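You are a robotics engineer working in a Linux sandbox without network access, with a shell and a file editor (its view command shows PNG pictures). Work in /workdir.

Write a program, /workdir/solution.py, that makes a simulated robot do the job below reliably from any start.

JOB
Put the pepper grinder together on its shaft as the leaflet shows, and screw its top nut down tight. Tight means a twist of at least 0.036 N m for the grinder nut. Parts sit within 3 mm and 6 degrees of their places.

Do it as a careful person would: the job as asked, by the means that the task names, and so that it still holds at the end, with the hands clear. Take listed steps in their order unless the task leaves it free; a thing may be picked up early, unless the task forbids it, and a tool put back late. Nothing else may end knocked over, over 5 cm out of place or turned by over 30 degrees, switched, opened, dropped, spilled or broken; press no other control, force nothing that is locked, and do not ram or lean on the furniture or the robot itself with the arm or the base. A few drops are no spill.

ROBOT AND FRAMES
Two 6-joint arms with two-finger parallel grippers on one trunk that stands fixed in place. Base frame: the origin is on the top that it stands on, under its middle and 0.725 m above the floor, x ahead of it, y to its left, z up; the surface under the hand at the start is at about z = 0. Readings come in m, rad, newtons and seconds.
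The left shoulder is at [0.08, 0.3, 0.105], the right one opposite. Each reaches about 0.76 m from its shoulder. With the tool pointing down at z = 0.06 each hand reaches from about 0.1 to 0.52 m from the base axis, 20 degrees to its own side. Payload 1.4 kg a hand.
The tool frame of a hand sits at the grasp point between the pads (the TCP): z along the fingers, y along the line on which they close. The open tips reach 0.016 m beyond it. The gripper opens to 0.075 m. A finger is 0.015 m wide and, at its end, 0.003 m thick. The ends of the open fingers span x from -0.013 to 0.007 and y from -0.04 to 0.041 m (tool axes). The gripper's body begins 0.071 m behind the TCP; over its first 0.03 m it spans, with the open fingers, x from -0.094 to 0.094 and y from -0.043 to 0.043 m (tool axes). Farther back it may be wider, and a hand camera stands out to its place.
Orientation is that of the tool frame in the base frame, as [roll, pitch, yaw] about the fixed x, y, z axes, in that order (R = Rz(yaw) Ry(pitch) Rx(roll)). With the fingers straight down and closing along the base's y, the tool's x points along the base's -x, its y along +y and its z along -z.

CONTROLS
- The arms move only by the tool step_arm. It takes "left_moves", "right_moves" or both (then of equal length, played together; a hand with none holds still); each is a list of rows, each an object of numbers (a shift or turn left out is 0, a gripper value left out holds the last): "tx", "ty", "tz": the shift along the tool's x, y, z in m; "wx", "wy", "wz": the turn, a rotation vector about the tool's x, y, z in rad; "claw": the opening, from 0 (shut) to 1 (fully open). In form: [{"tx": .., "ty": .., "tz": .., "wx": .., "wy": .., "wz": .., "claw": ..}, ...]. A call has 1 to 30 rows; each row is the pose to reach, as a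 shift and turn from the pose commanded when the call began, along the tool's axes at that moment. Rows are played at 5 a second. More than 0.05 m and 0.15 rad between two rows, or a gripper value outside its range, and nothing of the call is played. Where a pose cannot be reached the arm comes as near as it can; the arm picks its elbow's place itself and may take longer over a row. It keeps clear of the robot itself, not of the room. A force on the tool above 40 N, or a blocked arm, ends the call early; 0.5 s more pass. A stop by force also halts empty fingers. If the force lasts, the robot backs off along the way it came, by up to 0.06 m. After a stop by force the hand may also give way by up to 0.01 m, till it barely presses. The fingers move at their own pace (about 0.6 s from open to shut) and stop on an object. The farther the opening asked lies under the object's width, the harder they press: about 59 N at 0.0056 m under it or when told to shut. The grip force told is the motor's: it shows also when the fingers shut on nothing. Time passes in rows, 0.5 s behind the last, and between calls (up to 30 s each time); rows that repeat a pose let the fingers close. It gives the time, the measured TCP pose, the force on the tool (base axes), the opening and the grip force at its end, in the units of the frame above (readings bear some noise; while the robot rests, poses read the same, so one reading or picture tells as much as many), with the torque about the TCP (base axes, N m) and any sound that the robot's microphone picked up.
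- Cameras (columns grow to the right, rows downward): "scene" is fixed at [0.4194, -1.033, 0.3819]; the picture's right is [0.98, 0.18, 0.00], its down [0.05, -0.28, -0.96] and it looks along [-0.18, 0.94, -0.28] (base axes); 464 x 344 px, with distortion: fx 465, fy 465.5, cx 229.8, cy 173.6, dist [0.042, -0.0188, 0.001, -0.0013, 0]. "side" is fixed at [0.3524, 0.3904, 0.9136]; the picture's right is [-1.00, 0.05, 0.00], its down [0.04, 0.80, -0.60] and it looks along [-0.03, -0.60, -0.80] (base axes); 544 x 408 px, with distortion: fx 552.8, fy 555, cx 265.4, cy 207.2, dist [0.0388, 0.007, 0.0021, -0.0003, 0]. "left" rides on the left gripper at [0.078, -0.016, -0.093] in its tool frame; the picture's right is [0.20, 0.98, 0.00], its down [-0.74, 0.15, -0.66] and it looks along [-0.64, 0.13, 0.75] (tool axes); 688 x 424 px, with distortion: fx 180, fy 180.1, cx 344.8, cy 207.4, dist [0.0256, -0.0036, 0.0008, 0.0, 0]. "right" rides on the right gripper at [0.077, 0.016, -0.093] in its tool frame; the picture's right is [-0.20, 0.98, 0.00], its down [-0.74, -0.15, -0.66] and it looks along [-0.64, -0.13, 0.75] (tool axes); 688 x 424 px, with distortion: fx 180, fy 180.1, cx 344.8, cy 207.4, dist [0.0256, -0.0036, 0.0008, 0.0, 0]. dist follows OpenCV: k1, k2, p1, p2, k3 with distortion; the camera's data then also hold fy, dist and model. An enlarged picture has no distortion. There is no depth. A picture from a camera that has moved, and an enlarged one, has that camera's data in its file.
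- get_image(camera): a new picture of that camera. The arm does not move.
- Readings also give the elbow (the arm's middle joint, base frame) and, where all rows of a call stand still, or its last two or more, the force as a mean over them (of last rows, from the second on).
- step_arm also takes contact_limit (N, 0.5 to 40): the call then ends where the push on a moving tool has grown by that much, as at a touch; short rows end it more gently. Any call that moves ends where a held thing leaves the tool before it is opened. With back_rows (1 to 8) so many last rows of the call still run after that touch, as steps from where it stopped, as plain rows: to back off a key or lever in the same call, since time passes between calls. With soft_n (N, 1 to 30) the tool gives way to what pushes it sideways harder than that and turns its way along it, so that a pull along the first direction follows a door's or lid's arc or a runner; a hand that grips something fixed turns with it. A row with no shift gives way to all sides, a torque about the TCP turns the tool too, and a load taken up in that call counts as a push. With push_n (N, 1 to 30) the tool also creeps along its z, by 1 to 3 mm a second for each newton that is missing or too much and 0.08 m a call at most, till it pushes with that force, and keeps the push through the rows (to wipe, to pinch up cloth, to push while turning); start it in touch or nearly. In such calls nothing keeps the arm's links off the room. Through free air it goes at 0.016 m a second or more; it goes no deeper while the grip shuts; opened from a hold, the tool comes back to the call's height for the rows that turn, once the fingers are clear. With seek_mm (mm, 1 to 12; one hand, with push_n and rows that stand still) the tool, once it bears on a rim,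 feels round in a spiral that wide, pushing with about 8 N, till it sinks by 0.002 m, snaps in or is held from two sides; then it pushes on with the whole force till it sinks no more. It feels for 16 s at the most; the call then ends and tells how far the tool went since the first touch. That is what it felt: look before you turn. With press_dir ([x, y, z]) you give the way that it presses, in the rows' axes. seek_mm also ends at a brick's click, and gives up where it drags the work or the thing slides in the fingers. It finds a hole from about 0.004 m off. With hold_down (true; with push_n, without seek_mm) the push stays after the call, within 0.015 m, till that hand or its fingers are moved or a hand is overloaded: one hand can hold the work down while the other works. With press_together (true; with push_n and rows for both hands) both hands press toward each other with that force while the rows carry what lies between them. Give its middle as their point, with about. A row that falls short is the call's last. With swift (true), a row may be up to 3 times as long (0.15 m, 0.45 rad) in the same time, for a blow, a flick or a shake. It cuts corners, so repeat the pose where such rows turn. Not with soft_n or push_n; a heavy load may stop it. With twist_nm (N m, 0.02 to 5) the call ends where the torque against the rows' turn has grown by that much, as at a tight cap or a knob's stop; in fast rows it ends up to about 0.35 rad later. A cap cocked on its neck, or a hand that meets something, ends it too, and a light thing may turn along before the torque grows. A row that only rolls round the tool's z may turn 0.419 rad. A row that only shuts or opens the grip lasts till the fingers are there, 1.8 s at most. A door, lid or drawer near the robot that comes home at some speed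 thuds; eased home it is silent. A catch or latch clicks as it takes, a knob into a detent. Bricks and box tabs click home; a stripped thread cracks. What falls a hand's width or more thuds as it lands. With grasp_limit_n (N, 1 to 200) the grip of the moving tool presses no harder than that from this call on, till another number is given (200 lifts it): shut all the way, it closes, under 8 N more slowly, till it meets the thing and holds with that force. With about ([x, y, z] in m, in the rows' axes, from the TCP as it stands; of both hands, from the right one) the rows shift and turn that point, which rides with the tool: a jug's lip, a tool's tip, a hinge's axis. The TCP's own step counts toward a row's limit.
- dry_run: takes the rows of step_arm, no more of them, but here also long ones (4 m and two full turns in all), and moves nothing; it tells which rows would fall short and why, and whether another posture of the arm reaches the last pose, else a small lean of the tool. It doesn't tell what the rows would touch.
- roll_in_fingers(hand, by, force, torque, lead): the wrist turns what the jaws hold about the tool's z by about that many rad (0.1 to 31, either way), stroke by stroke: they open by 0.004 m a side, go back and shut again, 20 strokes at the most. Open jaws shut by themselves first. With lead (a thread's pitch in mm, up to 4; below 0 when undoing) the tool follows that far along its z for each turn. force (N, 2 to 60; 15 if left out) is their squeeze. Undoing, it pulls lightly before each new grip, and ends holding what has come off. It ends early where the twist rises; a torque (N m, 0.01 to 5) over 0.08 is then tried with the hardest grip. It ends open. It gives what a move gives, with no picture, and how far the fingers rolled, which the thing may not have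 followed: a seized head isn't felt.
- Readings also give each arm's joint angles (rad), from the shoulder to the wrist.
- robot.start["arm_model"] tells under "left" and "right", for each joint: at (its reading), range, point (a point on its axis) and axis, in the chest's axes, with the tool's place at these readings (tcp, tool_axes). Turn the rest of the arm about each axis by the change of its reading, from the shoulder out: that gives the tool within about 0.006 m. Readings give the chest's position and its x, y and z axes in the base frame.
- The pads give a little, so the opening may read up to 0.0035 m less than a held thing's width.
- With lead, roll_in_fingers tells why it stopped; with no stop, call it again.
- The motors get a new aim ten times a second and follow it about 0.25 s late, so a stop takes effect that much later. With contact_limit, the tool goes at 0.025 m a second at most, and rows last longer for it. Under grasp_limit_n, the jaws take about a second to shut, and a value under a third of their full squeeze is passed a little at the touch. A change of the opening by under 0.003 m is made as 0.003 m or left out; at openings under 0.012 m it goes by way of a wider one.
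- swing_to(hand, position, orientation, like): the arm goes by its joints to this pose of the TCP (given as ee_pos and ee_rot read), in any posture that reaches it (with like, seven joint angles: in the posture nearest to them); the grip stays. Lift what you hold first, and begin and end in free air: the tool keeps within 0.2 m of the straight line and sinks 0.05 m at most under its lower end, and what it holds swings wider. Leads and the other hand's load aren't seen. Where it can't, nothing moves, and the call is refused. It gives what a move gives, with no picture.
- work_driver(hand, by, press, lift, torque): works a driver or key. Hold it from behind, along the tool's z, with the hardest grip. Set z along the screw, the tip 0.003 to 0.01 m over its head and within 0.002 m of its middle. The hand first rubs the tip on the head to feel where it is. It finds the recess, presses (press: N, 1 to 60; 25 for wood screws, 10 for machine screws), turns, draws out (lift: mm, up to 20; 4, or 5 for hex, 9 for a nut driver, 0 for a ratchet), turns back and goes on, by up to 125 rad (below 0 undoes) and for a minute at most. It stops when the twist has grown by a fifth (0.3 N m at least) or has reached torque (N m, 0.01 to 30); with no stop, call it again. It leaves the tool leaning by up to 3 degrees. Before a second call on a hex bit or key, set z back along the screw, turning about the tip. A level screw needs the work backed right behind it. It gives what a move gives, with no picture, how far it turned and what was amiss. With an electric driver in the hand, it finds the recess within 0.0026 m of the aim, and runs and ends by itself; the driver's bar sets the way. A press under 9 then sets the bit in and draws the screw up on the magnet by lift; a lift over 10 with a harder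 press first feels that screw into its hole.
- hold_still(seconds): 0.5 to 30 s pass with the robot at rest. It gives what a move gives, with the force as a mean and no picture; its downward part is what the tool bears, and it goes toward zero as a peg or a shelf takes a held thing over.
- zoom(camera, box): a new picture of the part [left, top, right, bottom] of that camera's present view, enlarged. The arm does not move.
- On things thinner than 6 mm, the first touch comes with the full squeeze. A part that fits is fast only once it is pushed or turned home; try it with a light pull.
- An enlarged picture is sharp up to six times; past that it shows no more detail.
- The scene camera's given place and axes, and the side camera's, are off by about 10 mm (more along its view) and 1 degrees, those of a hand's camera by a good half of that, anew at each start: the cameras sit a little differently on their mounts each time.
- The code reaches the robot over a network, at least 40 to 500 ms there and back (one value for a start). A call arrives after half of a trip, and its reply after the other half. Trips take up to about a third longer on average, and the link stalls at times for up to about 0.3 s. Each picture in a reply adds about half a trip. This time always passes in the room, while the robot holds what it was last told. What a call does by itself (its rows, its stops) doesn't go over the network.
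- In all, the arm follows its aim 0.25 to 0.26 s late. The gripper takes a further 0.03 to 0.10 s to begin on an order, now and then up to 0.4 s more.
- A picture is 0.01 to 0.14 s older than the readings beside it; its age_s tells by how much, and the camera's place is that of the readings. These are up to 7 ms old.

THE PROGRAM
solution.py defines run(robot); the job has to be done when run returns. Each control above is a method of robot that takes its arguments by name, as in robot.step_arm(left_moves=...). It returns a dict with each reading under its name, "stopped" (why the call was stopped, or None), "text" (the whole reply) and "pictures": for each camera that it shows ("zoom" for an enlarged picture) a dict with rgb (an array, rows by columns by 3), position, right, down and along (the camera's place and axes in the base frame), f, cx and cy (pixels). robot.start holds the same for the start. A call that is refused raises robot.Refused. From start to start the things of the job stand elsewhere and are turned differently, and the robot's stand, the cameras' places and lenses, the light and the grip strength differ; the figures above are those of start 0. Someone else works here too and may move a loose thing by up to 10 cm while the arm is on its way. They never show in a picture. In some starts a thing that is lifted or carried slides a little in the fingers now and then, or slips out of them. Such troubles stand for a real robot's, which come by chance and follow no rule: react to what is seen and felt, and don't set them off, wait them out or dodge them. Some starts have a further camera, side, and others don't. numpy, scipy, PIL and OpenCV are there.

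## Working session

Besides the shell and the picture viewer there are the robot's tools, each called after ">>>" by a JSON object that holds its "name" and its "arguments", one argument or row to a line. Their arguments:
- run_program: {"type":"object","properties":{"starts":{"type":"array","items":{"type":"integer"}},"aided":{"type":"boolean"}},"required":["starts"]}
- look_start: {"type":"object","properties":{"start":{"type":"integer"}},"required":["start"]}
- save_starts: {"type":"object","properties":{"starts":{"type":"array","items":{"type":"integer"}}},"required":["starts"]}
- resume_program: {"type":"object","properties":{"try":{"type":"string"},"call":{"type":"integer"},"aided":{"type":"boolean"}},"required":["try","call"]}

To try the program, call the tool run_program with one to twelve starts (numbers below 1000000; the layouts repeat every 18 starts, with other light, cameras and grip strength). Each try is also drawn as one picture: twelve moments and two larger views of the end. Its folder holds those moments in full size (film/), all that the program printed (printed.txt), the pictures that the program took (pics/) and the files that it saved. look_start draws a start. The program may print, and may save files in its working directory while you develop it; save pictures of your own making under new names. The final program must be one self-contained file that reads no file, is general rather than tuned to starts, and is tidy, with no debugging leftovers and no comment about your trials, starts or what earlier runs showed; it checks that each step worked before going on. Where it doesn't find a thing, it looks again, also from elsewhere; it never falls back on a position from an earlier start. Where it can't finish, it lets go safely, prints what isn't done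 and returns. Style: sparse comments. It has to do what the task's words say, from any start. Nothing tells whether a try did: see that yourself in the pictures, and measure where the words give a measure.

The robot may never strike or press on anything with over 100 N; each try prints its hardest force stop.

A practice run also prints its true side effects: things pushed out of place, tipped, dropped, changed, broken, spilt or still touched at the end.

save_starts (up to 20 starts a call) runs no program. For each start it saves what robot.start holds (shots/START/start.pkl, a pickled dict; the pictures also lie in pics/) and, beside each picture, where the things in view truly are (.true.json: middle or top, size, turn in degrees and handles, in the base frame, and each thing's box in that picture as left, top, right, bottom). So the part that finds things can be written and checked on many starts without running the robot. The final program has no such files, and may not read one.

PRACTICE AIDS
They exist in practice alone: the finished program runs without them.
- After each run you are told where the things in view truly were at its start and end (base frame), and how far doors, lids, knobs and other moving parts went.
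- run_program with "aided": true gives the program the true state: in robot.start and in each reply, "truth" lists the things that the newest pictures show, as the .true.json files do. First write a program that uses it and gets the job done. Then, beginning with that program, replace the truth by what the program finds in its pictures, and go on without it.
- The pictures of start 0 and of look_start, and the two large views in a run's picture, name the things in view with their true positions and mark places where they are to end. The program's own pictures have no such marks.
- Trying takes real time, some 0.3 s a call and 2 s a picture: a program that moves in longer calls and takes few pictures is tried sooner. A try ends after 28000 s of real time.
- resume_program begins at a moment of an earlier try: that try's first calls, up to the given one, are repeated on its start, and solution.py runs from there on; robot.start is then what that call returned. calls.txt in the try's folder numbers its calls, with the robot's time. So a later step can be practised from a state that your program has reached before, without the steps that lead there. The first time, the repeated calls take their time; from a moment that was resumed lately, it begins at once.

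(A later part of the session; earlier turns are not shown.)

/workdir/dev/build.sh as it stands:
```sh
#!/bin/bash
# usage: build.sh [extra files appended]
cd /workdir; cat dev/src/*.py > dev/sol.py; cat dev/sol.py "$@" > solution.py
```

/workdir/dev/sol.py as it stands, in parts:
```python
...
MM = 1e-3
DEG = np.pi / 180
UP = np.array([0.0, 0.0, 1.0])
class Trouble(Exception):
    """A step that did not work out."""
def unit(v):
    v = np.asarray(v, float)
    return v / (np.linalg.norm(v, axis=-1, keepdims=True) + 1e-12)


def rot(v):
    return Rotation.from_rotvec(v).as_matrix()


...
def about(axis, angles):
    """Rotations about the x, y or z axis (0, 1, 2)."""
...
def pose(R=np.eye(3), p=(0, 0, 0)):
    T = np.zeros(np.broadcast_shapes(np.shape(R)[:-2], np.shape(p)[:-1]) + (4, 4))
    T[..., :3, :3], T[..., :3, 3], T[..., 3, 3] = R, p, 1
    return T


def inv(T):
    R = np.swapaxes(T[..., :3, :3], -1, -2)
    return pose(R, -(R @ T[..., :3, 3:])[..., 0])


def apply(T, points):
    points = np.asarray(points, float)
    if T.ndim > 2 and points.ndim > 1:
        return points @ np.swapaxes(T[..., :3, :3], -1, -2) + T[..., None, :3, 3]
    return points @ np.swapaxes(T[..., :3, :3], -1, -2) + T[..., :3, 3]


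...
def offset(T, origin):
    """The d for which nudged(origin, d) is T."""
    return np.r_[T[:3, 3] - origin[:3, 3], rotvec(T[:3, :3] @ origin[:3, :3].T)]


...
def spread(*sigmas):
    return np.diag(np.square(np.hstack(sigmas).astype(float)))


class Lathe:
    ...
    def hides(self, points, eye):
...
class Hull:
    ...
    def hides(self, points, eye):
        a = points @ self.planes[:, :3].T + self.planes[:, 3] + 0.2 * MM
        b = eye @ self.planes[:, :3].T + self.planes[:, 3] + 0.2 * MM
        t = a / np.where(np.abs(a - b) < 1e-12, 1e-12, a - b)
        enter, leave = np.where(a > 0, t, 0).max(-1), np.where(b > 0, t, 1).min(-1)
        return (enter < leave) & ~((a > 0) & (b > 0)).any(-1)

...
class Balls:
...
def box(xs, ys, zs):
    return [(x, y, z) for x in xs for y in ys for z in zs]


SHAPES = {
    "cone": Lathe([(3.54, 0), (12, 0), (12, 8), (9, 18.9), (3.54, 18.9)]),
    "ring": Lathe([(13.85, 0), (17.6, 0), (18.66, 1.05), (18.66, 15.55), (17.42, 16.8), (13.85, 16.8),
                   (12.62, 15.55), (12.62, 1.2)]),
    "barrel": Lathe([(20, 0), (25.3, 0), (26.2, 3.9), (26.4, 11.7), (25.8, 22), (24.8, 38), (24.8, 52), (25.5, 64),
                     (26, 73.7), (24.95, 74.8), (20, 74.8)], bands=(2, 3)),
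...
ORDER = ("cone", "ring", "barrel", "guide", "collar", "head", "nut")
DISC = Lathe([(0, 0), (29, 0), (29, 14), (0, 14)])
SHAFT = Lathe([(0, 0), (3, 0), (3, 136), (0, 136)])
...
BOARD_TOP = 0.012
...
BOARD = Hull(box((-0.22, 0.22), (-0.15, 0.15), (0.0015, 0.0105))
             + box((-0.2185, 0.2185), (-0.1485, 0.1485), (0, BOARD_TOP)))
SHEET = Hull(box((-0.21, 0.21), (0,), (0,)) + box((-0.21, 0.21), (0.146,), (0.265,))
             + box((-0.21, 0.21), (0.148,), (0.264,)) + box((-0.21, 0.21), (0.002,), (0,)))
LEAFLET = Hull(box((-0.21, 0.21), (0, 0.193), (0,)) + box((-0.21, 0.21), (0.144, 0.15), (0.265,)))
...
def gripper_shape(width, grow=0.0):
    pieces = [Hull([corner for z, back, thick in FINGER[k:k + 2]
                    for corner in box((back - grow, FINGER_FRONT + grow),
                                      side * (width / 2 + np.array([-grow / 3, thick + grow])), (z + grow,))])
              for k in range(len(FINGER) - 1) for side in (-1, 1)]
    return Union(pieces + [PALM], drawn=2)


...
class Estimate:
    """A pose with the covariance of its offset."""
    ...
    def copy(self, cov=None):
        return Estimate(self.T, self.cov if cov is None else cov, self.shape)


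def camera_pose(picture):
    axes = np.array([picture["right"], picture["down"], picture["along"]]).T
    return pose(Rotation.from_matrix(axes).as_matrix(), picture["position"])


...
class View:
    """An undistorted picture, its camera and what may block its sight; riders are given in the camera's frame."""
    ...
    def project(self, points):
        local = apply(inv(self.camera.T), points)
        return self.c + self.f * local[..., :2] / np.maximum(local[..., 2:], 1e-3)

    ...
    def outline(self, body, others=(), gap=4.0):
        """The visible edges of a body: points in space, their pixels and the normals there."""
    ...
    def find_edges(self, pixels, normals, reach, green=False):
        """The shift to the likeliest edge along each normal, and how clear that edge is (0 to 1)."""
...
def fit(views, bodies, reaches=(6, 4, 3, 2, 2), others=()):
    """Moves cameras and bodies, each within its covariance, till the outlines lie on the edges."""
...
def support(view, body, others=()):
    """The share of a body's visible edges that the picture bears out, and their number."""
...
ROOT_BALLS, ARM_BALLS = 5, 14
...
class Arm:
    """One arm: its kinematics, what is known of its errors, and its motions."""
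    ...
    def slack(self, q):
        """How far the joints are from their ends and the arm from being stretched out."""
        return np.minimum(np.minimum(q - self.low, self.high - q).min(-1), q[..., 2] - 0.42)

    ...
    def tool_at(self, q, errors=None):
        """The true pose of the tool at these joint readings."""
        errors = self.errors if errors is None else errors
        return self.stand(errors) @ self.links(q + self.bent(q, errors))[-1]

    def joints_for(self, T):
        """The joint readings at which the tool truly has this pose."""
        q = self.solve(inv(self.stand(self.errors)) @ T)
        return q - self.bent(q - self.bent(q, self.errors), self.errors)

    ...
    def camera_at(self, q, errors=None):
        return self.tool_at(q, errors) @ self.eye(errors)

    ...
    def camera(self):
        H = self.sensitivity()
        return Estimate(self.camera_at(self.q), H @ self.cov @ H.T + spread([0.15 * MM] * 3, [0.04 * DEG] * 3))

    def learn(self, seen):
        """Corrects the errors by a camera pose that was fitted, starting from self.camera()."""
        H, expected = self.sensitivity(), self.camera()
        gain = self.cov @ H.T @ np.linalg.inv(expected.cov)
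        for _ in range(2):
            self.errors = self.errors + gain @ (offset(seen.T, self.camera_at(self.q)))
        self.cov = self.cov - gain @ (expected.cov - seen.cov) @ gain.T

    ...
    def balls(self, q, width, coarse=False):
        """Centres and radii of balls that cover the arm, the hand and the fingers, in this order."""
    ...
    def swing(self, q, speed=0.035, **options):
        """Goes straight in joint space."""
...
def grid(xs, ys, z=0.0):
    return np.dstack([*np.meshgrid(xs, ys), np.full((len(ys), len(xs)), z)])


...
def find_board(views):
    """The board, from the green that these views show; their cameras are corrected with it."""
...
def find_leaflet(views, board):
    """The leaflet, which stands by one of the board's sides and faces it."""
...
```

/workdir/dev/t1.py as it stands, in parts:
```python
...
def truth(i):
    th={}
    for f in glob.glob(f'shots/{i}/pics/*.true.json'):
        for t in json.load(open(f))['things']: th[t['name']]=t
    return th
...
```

```bash
cd /workdir && python dev/t9.py $(seq 36 77) | awk '{print}' | cut -c1-150 | grep -E '<<<|ri 0\.[0-5]' ; sed 's/arms=\[Arm(r,s) for s in(.right.,.left.)\]; t=time/r.start["pictures"].pop("side"); arms=[Arm(r,s) for s in("right","left")]; t=time/' dev/t9.py > dev/t9b.py; echo no side; python dev/t9b.py $(seq 0 77) | grep -E '<<<|ri 0\.[0-5]'
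```

```text
41 board  -4.8   0.9  -0.2 sc 0.74/142 ri 0.79/175 le 0.00/  0 si 0.80/224 leaf -36.5   1.8  -0.2 t 2.1 <<<
52 board   1.8   1.5  -0.1 sc 0.79/183 ri 0.83/157 le 0.86/ 71 si 0.80/197 leaf -27.7   2.2  -1.5 t 2.1 <<<
67 board  -5.9   0.9   0.1 sc 0.76/183 ri 0.44/135 le 0.70/154 si 0.72/151 leaf   2.4  -1.8   0.4 t 2.0 
69 board  16.2  -0.6   0.3 sc 0.75/124 ri 0.59/165 le 0.47/108 si 0.83/103 leaf  -0.6  -0.2   0.0 t 2.0 <<<
no side
4 board   6.9   2.2  -0.5 sc 0.76/157 ri 0.82/156 le 0.87/127 leaf  15.3   0.1  -0.2 t 1.6 <<<
14 board  -5.2  16.3  -1.1 sc 0.81/175 ri 0.84/150 le 0.04/109 leaf   0.6  -0.5  -0.2 t 1.5 <<<
15 board  22.3  22.4   0.9 sc 0.70/106 ri 0.64/167 le 0.08/100 leaf  -0.3   4.3  -1.1 t 1.7 <<<
16 board  -3.4  -0.3  -0.2 sc 0.76/ 90 ri 0.82/155 le 0.89/ 74 leaf -30.3  -0.1   0.2 t 1.6 <<<
17 board   0.5  10.3   0.4 sc 0.74/142 ri 0.83/148 le 0.70/173 leaf -75.2   0.3   0.2 t 1.4 <<<
18 board  -4.1  17.7  -0.3 sc 0.78/133 ri 0.79/181 le 0.87/ 20 leaf -20.6   0.8   0.0 t 1.4 <<<
23 board -10.8  -1.2  -0.1 sc 0.81/ 89 ri 0.78/174 le 0.00/  0 leaf   1.3  19.7   0.3 t 1.6 <<<
25 board  -2.1   1.2  -0.5 sc 0.83/167 ri 0.78/159 le 0.85/128 leaf  27.0   3.8  -0.7 t 1.6 <<<
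26 board -17.4 -13.7   0.6 sc 0.74/153 ri 0.76/206 le 0.00/  0 leaf  -4.7  15.5   1.4 t 1.5 <<<
27 board  18.2 -15.0  -0.5 sc 0.78/187 ri 0.73/ 75 le 0.89/ 61 leaf  -3.6   1.6   0.6 t 1.7 <<<
31 board  -9.0   2.5   0.2 sc 0.69/179 ri 0.76/136 le 0.70/151 leaf -75.9   0.3   0.4 t 1.5 <<<
33 board   5.7   1.6   0.1 sc 0.73/ 86 ri 0.76/189 le 0.42/ 49 leaf -26.3 -25.2   0.1 t 1.6 <<<
41 board  12.6  -9.2  -0.3 sc 0.74/142 ri 0.79/176 le 0.00/  0 leaf -24.5   1.6   0.1 t 1.7 <<<
51 board  -6.2   9.4   0.0 sc 0.73/136 ri 0.74/192 le 0.00/ 12 leaf -15.9   2.2   0.1 t 1.6 <<<
52 board   4.5  -8.6  -0.2 sc 0.79/183 ri 0.83/156 le 0.86/ 72 leaf -21.1   0.9   0.2 t 1.7 <<<
58 board -20.7  22.7   0.7 sc 0.85/120 ri 0.56/163 le 0.87/120 leaf   1.2   2.7   0.1 t 1.7 <<<
61 board   1.5  -0.4   0.1 sc 0.80/156 ri 0.76/162 le 0.85/129 leaf  18.7   4.5   1.7 t 1.6 <<<
62 board   2.8 -22.7   0.0 sc 0.78/177 ri 0.78/201 le 0.00/  0 leaf   1.3   1.0   0.8 t 1.6 <<<
63 board  22.9  -9.1  -0.9 sc 0.76/189 ri 0.74/ 70 le 0.86/ 65 leaf  -0.5   0.0   0.2 t 1.4 <<<
65 board   8.5 -31.2  -0.3 sc 0.79/210 ri 0.51/170 le 0.20/132 leaf  -5.8   2.6  -0.1 t 1.6 <<<
66 board  31.5  17.9  -0.8 sc 0.79/139 ri 0.58/138 le 0.85/145 leaf   2.7  -3.7   0.1 t 1.7 <<<
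67 board  -3.3  -1.2  -0.1 sc 0.76/183 ri 0.44/135 le 0.70/154 leaf   2.4  -2.3   0.3 t 1.5 
69 board  15.6   0.6   0.3 sc 0.75/124 ri 0.61/174 le 0.00/ 27 leaf   0.4  -1.3   0.1 t 1.5 <<<
```

```bash
cd /workdir && python - <<'E'
import pickle
D=pickle.load(open('runs/011_start0/data.pkl','rb'))
for e in D['pics'][:8]: print(e['tag'],e['cam'],e['pic']['rgb'].shape,e['pic']['f'],e['pic'].get('dist'))
print(D['start']['arm_model']['right']['range'])
E
cat > dev/src/f_space.py <<'E'


POST = Balls(np.array([(0, 0, 0.02), (-0.005, 0, 0.07)] + [(-0.2 * z, 0, z) for z in np.arange(0.12, 0.7, 0.04)]),
             np.array([0.06, 0.05] + [0.035] * 15))


class Space:
    """What one arm has to keep clear of: a floor height and bodies, each with the room it is given."""

    def __init__(self, arm, bodies, floor, width, load):
        self.arm, self.bodies, self.floor, self.width, self.load = arm, bodies, floor, width, load

    def gaps(self, q, snug=1.0):
        """For each posture, the gap to each thing; those to the floor and to bodies without room count snug times."""
        q = np.atleast_2d(q)
        if len(q) > 300:
            return np.vstack([self.gaps(q[k:k + 300], snug) for k in range(0, len(q), 300)])
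        centres, radii = self.arm.balls(q, self.width)
        if self.load is not None:
            inside = np.linspace(-1, 1, 3) * max(self.load.shape.height / 2 - self.load.shape.radius / 2, 0)
            held = apply(self.arm.tool_at(q) @ self.load.T, inside[:, None] * UP)
            centres, radii = np.concatenate([centres, held], 1), np.r_[radii, [1.15 * self.load.shape.radius] * 3]
        own = np.linalg.norm(centres[:, :ROOT_BALLS, None] - centres[:, None, ARM_BALLS::4], axis=3)
        gaps = [((centres[..., 2] - radii)[:, ROOT_BALLS + 1:].min(1) - self.floor) * snug,
                (own - radii[:ROOT_BALLS, None] - radii[ARM_BALLS::4]).min((1, 2)) - 0.02]
        for body, room in self.bodies:
            gap = (body.shape.distance(apply(inv(body.T), centres[:, 2:])) - radii[2:]).min(1)
            gaps.append(gap - room if room else gap * snug)
        return np.array(gaps).T

    def clearance(self, q, snug=1.0):
        return self.gaps(q, snug).min(1)

    def open_between(self, a, b, margin):
        """Whether the joint-space line is clear; near its ends it may be as tight as they are."""
        count = int(np.abs(b - a).max() / 0.03) + 3
        gaps = self.gaps(np.linspace(a, b, count))
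        run = np.linspace(0, np.abs(b - a).max(), count)[:, None] * 0.05
        return bool((gaps >= np.minimum(np.minimum(gaps[0] + run, gaps[-1] + run[::-1]) - 1.5 * MM, margin)).all())

    def route(self, goal, margin):
        """Joint-space corners from the arm's posture to the goal, or None."""
        start = self.arm.q
        if self.arm.slack(goal) < 0 or self.clearance(goal)[0] < -2 * MM:
            return None
        if self.open_between(start, goal, margin):
            return [goal]
        random = np.random.default_rng(0)
        low = np.minimum(start, goal) - [0.7, 1.0, 0.8, 0.7, 0.4, 0.6]
        high = np.maximum(start, goal) + [0.7, 0.2, 0.6, 0.3, 0.4, 0.6]
        near = [q + random.normal(0, 0.2, (60, 6)) - [0, 0.2, 0, 0, 0, 0] for q in (start, goal)]
        lifted = [q - [0, up, 0, 0, 0, 0] for q in (start, goal) for up in (0.15, 0.3, 0.5)]
        stops = np.vstack(near + lifted + [random.uniform(low, high, (160, 6))])
        stops = stops[self.arm.slack(stops) > 0.03]
        stops = np.vstack([start, goal, stops[self.clearance(stops) > margin]])
        length = np.linalg.norm((stops[:, None] - stops) * [1, 1, 1, 0.7, 0.6, 0.4], axis=2) + 0.15
        checked = set()
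        for _ in range(400):
            cost, before = csgraph.dijkstra(length, indices=1, return_predecessors=True)
            if not np.isfinite(cost[0]):
                break
            corners = [0]
            while corners[-1] != 1:
                corners.append(before[corners[-1]])
            for leg in zip(corners, corners[1:]):
                if leg not in checked and not self.open_between(*stops[list(leg)], margin):
                    length[leg] = length[leg[::-1]] = 0
                    break
                checked.add(leg)
            else:
                return list(stops[corners[1:]])
        return None
E
cat > dev/src/g_scene.py <<'E'


def hand_poses(headings, leans):
    """Turns of the tool with its fingers leaning forward from straight down and closing level."""
    return about(2, headings) @ about(1, np.pi - leans)


def around(body, extra):
    """The corners of a box round a body."""
    r, h = body.shape.radius + extra, body.shape.height / 2 + extra
    return apply(body.T, box((-r, r), (-r, r), (-h, h)))


class Scene:
    """What is known of the things on the table, and the looking that keeps it true."""

    def __init__(self, robot):
        self.robot = robot
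        self.random = np.random.default_rng(0)
        self.arms = [Arm(robot, side) for side in ("right", "left")]
        self.board = self.leaflet = self.foot = None
        self.loose, self.stack = {}, {}
        self.unseen = SHAFT.height + BOARD_TOP

    def begin(self):
        """Finds board and leaflet in the first pictures."""
        bodies = [self.body_of(arm) for arm in self.arms] + [Estimate(np.eye(4), None, POST)]
        views = [self.view(arm, arm.camera(), arm.lens) for arm in self.arms]
        views += [View(picture, Estimate(camera_pose(picture), spread([0.015] * 3, [DEG] * 3)), bodies)
                  for name, picture in self.robot.start["pictures"].items() if name not in ("right", "left")]
        self.board = find_board(views)
        self.views = [view for view in views if support(view, self.board)[0] > 0.4]
        if not self.views:
            raise Trouble("the board is not in sight")
        for arm, view in zip(self.arms, views):
            if view in self.views:
                arm.learn(view.camera)
        self.leaflet = find_leaflet(self.views, self.board)

    def standing(self):
        return [*self.loose.values(), *self.stack.values()] + [self.foot] * (self.foot is not None)

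    def body_of(self, arm):
        return Estimate(np.eye(4), None, Balls(*arm.balls(arm.q, arm.width, coarse=True)))

    def other(self, arm):
        return self.arms[arm is self.arms[0]]

    def post(self, arm):
        return Estimate(pose(p=arm.errors[:3]), None, POST)

    def space(self, arm, width=None, load=None, snug=None):
        doubt = (0, ) if self.unseen < 0.1 else (-0.06, 0.06)
        bodies = [(Estimate(self.leaflet.T @ pose(p=[x, 0, 0]), None, LEAFLET), 0.004) for x in doubt]
        bodies += [(self.board, 0), (self.post(arm), 0.015), (self.body_of(self.other(arm)), 0.03)]
        bodies += [(part, 0 if part is snug else 0.003) for part in self.loose.values()]
        bodies += [(part, 0) for part in self.stack.values()]
        if self.foot is not None:
            disc = self.foot.T @ pose(p=[0, 0, (DISC.height - SHAFT.height) / 2])
            bodies += [(Estimate(disc, None, DISC), 0), (Estimate(self.foot.T, None, SHAFT), 0)]
        return Space(arm, bodies, self.unseen, arm.width if width is None else width, load)

    def travel(self, arm, q, margin=0.025):
        """Takes the arm round everything known, and over what is not, to this posture."""
        space = self.space(arm, load=arm.load)
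        if self.unseen:
            rises = arm.q - np.outer(np.arange(12) * 0.05, np.eye(6)[1])
            over = np.flatnonzero(space.gaps(rises)[:, 0] > 0.01)
            if len(over) and over[0] and space.open_between(arm.q, rises[over[0]], 0.005):
                arm.swing(rises[over[0]])
        corners = space.route(q, margin) or space.route(q, margin / 2)
        if corners is None:
            raise Trouble("no clear way for the arm")
        for k, corner in enumerate(corners):
            if arm.swing(corner, rest=int(k == len(corners) - 1)):
                raise Trouble("the arm was stopped on its way")
            if np.abs(arm.q - corner).max() > 0.1:
                raise Trouble("the arm fell short on its way")

    def picture(self, arm, camera, points=None):
        """A new view of the hand's camera: the whole picture, or enlarged round these points."""
        if points is None:
            picture = self.robot.get_image(camera=arm.side)["pictures"][arm.side]
        else:
            local, lens = apply(inv(camera.T), points), arm.lens
            flat = local[:, :2] / np.maximum(local[:, 2:], 0.02)
            bulge = 1 + lens["dist"][0] * (flat ** 2).sum(1, keepdims=True)
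            pixels = [lens["cx"], lens["cy"]] + lens["f"] * flat * bulge
            size = np.array(lens["rgb"].shape[1::-1])
            half = size * np.clip((np.ptp(pixels, axis=0) / size).max(), 1 / 6, 0.9) / 2
            middle = np.clip((pixels.min(0) + pixels.max(0)) / 2, half, size - half)
            frame = [int(round(x)) for x in np.r_[middle - half, middle + half]]
            picture = self.robot.zoom(camera=arm.side, box=frame)["pictures"]["zoom"]
        return self.view(arm, camera, picture)

    def view(self, arm, camera, picture):
        blockers = [self.body_of(self.other(arm)), self.post(arm)] + [self.leaflet] * (self.leaflet is not None)
        return View(picture, camera, blockers, [Estimate(inv(arm.eye()), None, gripper_shape(arm.width, 0.0006))])

    def look(self, arm):
        """Takes a whole picture and corrects the arm by the board's edges in it."""
        view = self.picture(arm, arm.camera())
        doubt = view.f[0] * np.sqrt(view.camera.cov.diagonal()[3:].max())
        others = self.standing() + ([self.held(arm, view.camera)] if arm.load else [])
        fit([view], [self.board], [r for r in (30, 20, 12, 8) if r < 6 * doubt + 4] + [5, 3, 2, 2], others)
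        if support(view, self.board, others)[0] > 0.4:
            arm.learn(view.camera)
        else:
            view.camera = arm.camera()
        return view

    def held(self, arm, camera):
        return Estimate(camera.T @ inv(arm.eye()) @ arm.load.T, None, arm.load.shape)

    def viewpoints(self, arm, aims, ranges, margin, count=500):
        """Clear postures from which the camera looks at one of the aims from within these ranges."""
        draw, aims = self.random.uniform, self.random.choice(np.atleast_2d(aims), count)
        out = np.arctan2(aims[:, 1] - arm.foot[1], aims[:, 0] - arm.foot[0])
        R = hand_poses(out + draw(-1.5, 1.5, count), draw(-0.3, 0.9, count))
        sight = unit(np.c_[draw(-0.4, 0, count), draw(-0.3, 0.3, count), np.ones(count)])
        local = arm.eye()[:3, 3] + sight * draw(*ranges, count)[:, None]
        q = arm.joints_for(pose(R, aims - (R @ local[..., None])[..., 0]))
        q = q[arm.slack(q) > 0.1]
        return q[self.space(arm, load=arm.load).clearance(q) > margin] if len(q) else q

    def sights(self, arm, q, points):
        """How well each point would show from each posture: about 1 from 0.3 m straight above."""
        tools = arm.tool_at(q)
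        eyes = apply(tools, arm.eye()[:3, 3])[:, None]
        x, y, z = np.moveaxis((points - eyes) @ tools[:, :3, :3], -1, 0)
        seen = (x > -0.65 * z) & (x < 0.1 * z) & (np.abs(y) < 1.1 * z)
        for body in [Estimate(self.leaflet.T, None, LEAFLET), self.body_of(self.other(arm))]:
            seen &= ~body.shape.hides(apply(inv(body.T), points), apply(inv(body.T), eyes))
        distance = np.linalg.norm(points - eyes, axis=2)
        return seen * np.minimum(0.3 / distance, 1.2) ** 2 * (eyes - points)[..., 2] / distance

    def survey(self, arm, area, count):
        """Looks over these points of the table from several sides."""
        unseen, been, views = np.ones(len(area)), [arm.q], []
        for _ in range(2 * count):
            q = self.viewpoints(arm, area[unseen > np.median(unseen) - 1e-9], (0.22, 0.4), 0.035, 800)[:120]
            if len(views) == count or not len(q):
                break
            sights = self.sights(arm, q, area)
            novelty = np.min([np.linalg.norm(q - b, axis=1) for b in been], 0)
            best = np.argmax((sights * unseen).sum(1) * np.minimum(novelty, 1.0))
            been.append(q[best])
            if self.space(arm).route(q[best], 0.03) is not None:
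                self.travel(arm, q[best], 0.03)
                views.append(self.look(arm))
                unseen *= np.exp(-1.5 * sights[best])
        return views
E
sed -i '/^def around/,/^$/d' dev/src/h_work.py; head -20 dev/src/h_work.py
cat > dev/xjob.py <<'E'


# ---- dev only
import pickle, time, traceback
from PIL import Image
NAMES={'cone':'grinding cone','ring':'grinding ring','barrel':'grinder barrel','guide':'shaft guide','collar':'drive collar','head':'grinder head','nut':'grinder nut','foot':'grinder foot'}
np.set_printoptions(precision=2,suppress=True,linewidth=200)
class Spy:
    def __init__(s,robot):
        s.r=robot; s.start=robot.start; s.Refused=robot.Refused; s.truth={t['name']:t for t in robot.start.get('truth',[])}; s.n=0; s.tag=''; s.last=robot.start; s.keep={}
    def __getattr__(s,name):
        f=getattr(s.r,name)
        def g(**kw):
            r=f(**kw); s.n+=1
            for t in r.get('truth') or []: s.truth[t['name']]=t
            if 'clock' in r: s.last=r
            if r.get('stopped'): print('   STOP',s.n,r['stopped'][:110])
            if 'sound' in r.get('text',''): print('   SOUND',s.n,[l for l in r['text'].split('\n') if 'sound' in l])
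            return r
        return g
    def save(s): pickle.dump(dict(truth=s.truth,**s.keep),open('data.pkl','wb'))
def pack(v):
    pk=lambda e:(e.T,(e.shape.centres,e.shape.radii) if isinstance(e.shape,Balls) else None)
    return dict(jpg=cv2.imencode('.png',v.rgb)[1],f=v.f,c=v.c,bulge=v.bulge,T=v.camera.T,cov=v.camera.cov,riders=[(r.T,(r.shape.pieces[1].corners[:,1].min()+.0002)*2) for r in v.riders],blockers=[pk(b) for b in v.blockers])
def unpack(d):
    v=View(dict(rgb=cv2.imdecode(d['jpg'],1),f=d['f'][0],fy=d['f'][1],cx=d['c'][0]+.5,cy=d['c'][1]+.5),Estimate(d['T'],d['cov']),[Estimate(T,None,Balls(*b) if b else SHEET) for T,b in d['blockers']],[Estimate(T,None,gripper_shape(w,.0006)) for T,w in d['riders']])
    v.bulge=d['bulge']; return v
def overlay(view,bodies,name,others=()):
    im=view.rgb.copy()
    for b in bodies:
        P,u,n=view.outline(b,(*bodies,*others),gap=6)
        if len(P)<2: continue
        s,c=view.find_edges(u,n,2,b.shape is BOARD)
        for p,ss,cc in zip(u,s,c): cv2.circle(im,tuple(np.round(p*8).astype(int)),8,(0,0,255) if cc>.3 and abs(ss)<1.2 else (255,0,0),-1,cv2.LINE_AA,3)
    Image.fromarray(im[::-1,::-1]).save(name+'.jpg',quality=88)
def to_mine(truth,board):
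    b=truth['grinder board']; B=pose(about(2,b['yaw']*DEG),b['centre'][:2]+[0])
    if board.T[:3,0]@B[:3,0]<0: B=B@pose(about(2,np.pi))
    return board.T@inv(B)
def fixed_zoom(robot,cam,P,k=6):
    p=robot.start['pictures'].get(cam)
    if p is None: return
    u=View(p,Estimate(camera_pose(p))).project(np.array(P)); size=np.array(p['rgb'].shape[1::-1]); h=size/k/2; u=np.clip(u,h,size-h)
    r=robot.zoom(camera=cam,box=[int(round(x)) for x in np.r_[u-h,u+h]]); Image.fromarray(r['pictures']['zoom']['rgb']).save(f'f_{robot.n:03d}_{robot.tag}_{cam}.jpg')
E
cat > dev/exp6.py <<'E'
def run(robot):
    robot=Spy(robot)
    try: go(robot)
    finally: robot.save()
def go(robot):
    t0=time.time(); sc=Scene(robot); sc.begin(); arm=sc.arms[0]; M=to_mine(robot.truth,sc.board); K=robot.keep
    K.update(M=M,board=sc.board.T,leaflet0=sc.leaflet.T,first=[pack(v) for v in sc.views])
    area=apply(sc.board.T,grid(np.arange(-.3,.301,.03),np.arange(-.21,.211,.03),.02).reshape(-1,3))
    area=area[LEAFLET.distance(apply(inv(sc.leaflet.T),area))>.005]
    V=sc.survey(arm,area,6); K['survey']=[pack(v) for v in V]
    for v in V: print('survey',v.camera.at,v.camera.axis,support(v,sc.board))
    sc.leaflet=find_leaflet(sc.views+V,sc.board); K['leaflet']=sc.leaflet.T; K['close']=[]
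    l=robot.truth['grinder leaflet']; print('leaflet',offset(sc.leaflet.T,M@pose(about(2,l['yaw']*DEG),l['centre'][:2]+[0])@pose(p=[0,-.0965,0]))*1e3,'errors',arm.errors[:3]*1e3,arm.errors[3:6]/DEG,'t',time.time()-t0)
    sc.foot=Estimate(pose(p=apply(M,robot.truth['grinder foot']['centre'])),None,SHAPES['foot']); sc.unseen=.09
    for n in ('foot',)+ORDER:
        if NAMES[n] not in robot.truth: print('no truth',n); continue
        P=apply(M,robot.truth[NAMES[n]]['centre']); P[2]=min(P[2],.03); been=[]
        for k in range(2):
            q=sc.viewpoints(arm,P,(.16,.4),.025,1500)
            if not len(q): print('no viewpoint',n); break
            eye=arm.camera_at(q)[:,:3,3]; d=np.linalg.norm(eye-P,axis=1); ray=unit(eye-P)
            s=(sc.sights(arm,q,P[None])[:,0]>0)*np.minimum(.22/d,1)*np.exp(-((np.arccos(ray[:,2])-.75)/.5)**2)
            for b in been: s=s*np.minimum(np.arccos(ray@b),.8)
            i=s.argmax(); been.append(ray[i])
            try: sc.travel(arm,q[i])
            except Trouble as e: print(n,e); continue
            T0=arm.camera_at(arm.q); v=sc.look(arm); z=sc.picture(arm,arm.camera(),P+np.array(box(*[(-.05,.05)]*3)))
            K['close'].append((n,pack(v),pack(z))); print(n,k,'d %.2f'%d[i],'corr',offset(v.camera.T,T0)*[1e3,1e3,1e3,57,57,57],'%.2f/%d'%support(v,sc.board))
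    print('done',robot.n,time.time()-t0)
E
dev/build.sh dev/xjob.py dev/exp6.py
cat > dev/fake.py <<'E'
# kinematic stand-in for the robot, blank pictures
from t1 import *
import sol
class Fake:
    class Refused(Exception): pass
    def __init__(s,i):
        s.start=pickle.load(open(f'shots/{i}/start.pkl','rb')); s.start['truth']=list(truth(i).values()); s.state={k:v for k,v in s.start.items() if k not in('pictures','truth')}; s.state['text']=''; s.state['stopped']=None; s.rows=0
    def step_arm(s,**kw):
        for side in('left','right'):
            rows=kw.get(side+'_moves')
            if not rows: continue
            assert len(rows)<=30; s.rows+=len(rows); r=rows[-1]; T=pose(Rotation.from_euler('xyz',s.state[side+'_ee_rot']).as_matrix(),s.state[side+'_ee_pos'])@pose(rot([r.get(k,0) for k in('wx','wy','wz')]),[r.get(k,0) for k in('tx','ty','tz')])
            s.state[side+'_ee_rot']=list(Rotation.from_matrix(T[:3,:3]).as_euler('xyz')); s.state[side+'_ee_pos']=list(T[:3,3])
            for r in rows:
                if 'claw' in r: s.state[side+'_width']=r['claw']*.075
        return dict(s.state)
    def get_image(s,camera):
        p=dict(s.start['pictures'][camera]); p['rgb']=p['rgb']*0+100; return dict(pictures={camera:p})
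    def zoom(s,camera,box):
        p=s.get_image(camera)['pictures'][camera]; return dict(pictures={'zoom':p})
if __name__=='__main__':
    import importlib,os; sys.path.insert(0,'.'); S=importlib.import_module('solution')
    for i in map(int,sys.argv[1:]):
        f=Fake(i); os.chdir('/tmp'); S.run(f); os.chdir('/workdir'); print('rows',f.rows)
E
python dev/fake.py 0 14 2>&1 | tail -60
```

```text
cal0 right (424, 688, 3) 180.0 [ 0.0256 -0.0036  0.0008  0.      0.    ]
cal0 right (420, 688, 3) 537.1 None
cal0 right (420, 688, 3) 573.7 None
cal1 right (424, 688, 3) 180.0 [ 0.0256 -0.0036  0.0008  0.      0.    ]
cal1 right (420, 688, 3) 495.2 None
cal2 right (424, 688, 3) 180.0 [ 0.0256 -0.0036  0.0008  0.      0.    ]
cal2 right (420, 688, 3) 203.0 None
cal3 right (424, 688, 3) 180.0 [ 0.0256 -0.0036  0.0008  0.      0.    ]
[[-2.58309, 3.01942], [-1.53589, 2.05949], [0.0, 0.0], [0.03491, 3.05433], [-1.53589, 1.53589], [0.03491, 3.10669], [-2.05949, 2.05949]]


PINCH = np.array([0.002, 0, 0.0125])
TURNS = np.arange(24) * 15 * DEG
LEANS = np.arange(-24, 24) * 7.5 * DEG



def holds(name):
    """Tool poses that pinch a part, in its frame, by turn about its axis and lean toward it."""
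    R = hand_poses(TURNS[:, None], LEANS)
    return pose(R, (HELD_AT[name] - SHAPES[name].height / 2) * UP - R @ PINCH)


def backed(T, distance):
    return T @ pose(p=[0, 0, -distance])


class Work:
    def __init__(self, scene):
survey [ 0.07 -0.17  0.27] [ 0.72  0.48 -0.5 ] (0.0, 181)
survey [ 0.21 -0.41  0.27] [ 0.81  0.33 -0.48] (0.0, 159)
survey [ 0.26 -0.26  0.23] [ 0.87  0.45 -0.21] (0.0, 206)
survey [ 0.24 -0.14  0.27] [ 0.07  0.91 -0.4 ] (0.0, 214)
survey [ 0.26 -0.16  0.26] [ 0.56 -0.73 -0.39] (0.0, 210)
survey [-0.02 -0.24  0.25] [ 0.56  0.74 -0.36] (0.0, 169)
leaflet [-0.02  5.09  0.    0.   -0.    0.  ] errors [ 0.09 -1.93  1.77] [ 0.18 -0.    0.82] t 4.944315433502197
foot 0 d 0.22 corr [0. 0. 0. 0. 0. 0.] 0.00/193
foot 1 d 0.23 corr [0. 0. 0. 0. 0. 0.] 0.00/189
cone 0 d 0.22 corr [0. 0. 0. 0. 0. 0.] 0.00/525
cone 1 d 0.21 corr [0. 0. 0. 0. 0. 0.] 0.00/172
ring 0 d 0.21 corr [0. 0. 0. 0. 0. 0.] 0.00/222
ring 1 d 0.21 corr [0. 0. 0. 0. 0. 0.] 0.00/600
barrel 0 d 0.20 corr [0. 0. 0. 0. 0. 0.] 0.00/301
barrel 1 d 0.21 corr [0. 0. 0. 0. 0. 0.] 0.00/167
guide 0 d 0.21 corr [0. 0. 0. 0. 0. 0.] 0.00/168
guide 1 d 0.18 corr [0. 0. 0. 0. 0. 0.] 0.00/793
collar 0 d 0.21 corr [0. 0. 0. 0. 0. 0.] 0.00/405
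collar 1 d 0.19 corr [0. 0. 0. 0. 0. 0.] 0.00/198
head 0 d 0.21 corr [0. 0. 0. 0. 0. 0.] 0.00/200
head 1 d 0.20 corr [0. 0. 0. 0. 0. 0.] 0.00/428
nut 0 d 0.18 corr [0. 0. 0. 0. 0. 0.] 0.00/225
nut 1 d 0.20 corr [0. 0. 0. 0. 0. 0.] 0.00/387
done 68 8.210943460464478
rows 352
survey [ 0.23 -0.24  0.25] [ 0.18  0.87 -0.45] (0.0, 151)
survey [0.15 0.03 0.24] [ 0.89  0.38 -0.24] (0.0, 164)
survey [ 0.35 -0.04  0.23] [ 0.55  0.81 -0.2 ] (0.0, 201)
survey [ 0.02 -0.15  0.23] [ 0.8   0.54 -0.25] (0.0, 154)
survey [ 0.4  -0.29  0.23] [ 0.46  0.89 -0.04] (0.0, 146)
survey [ 0.14 -0.04  0.25] [ 0.05  0.94 -0.35] (0.0, 158)
leaflet [  228.98   -77.71    -0.      -0.      -0.   -1483.53] errors [-4.53 -6.36 -1.84] [-0.05 -0.05  1.64] t 4.526681184768677
foot 0 d 0.22 corr [0. 0. 0. 0. 0. 0.] 0.00/210
foot 1 d 0.23 corr [0. 0. 0. 0. 0. 0.] 0.00/200
cone 0 d 0.22 corr [0. 0. 0. 0. 0. 0.] 0.00/156
cone 1 d 0.21 corr [0. 0. 0. 0. 0. 0.] 0.00/165
ring 0 d 0.22 corr [0. 0. 0. 0. 0. 0.] 0.00/420
ring 1 d 0.26 corr [0. 0. 0. 0. 0. 0.] 0.00/235
barrel 0 d 0.20 corr [0. 0. 0. 0. 0. 0.] 0.00/603
barrel 1 d 0.21 corr [0. 0. 0. 0. 0. 0.] 0.00/185
guide 0 d 0.21 corr [0. 0. 0. 0. 0. 0.] 0.00/205
guide 1 d 0.18 corr [0. 0. 0. 0. 0. 0.] 0.00/310
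collar 0 d 0.20 corr [0. 0. 0. 0. 0. 0.] 0.00/612
collar 1 d 0.23 corr [0. 0. 0. 0. 0. 0.] 0.00/174
head 0 d 0.20 corr [0. 0. 0. 0. 0. 0.] 0.00/212
head 1 d 0.20 corr [0. 0. 0. 0. 0. 0.] 0.00/144
nut 0 d 0.21 corr [0. 0. 0. 0. 0. 0.] 0.00/280
nut 1 d 0.21 corr [0. 0. 0. 0. 0. 0.] 0.00/180
done 70 7.298527479171753
rows 294
```

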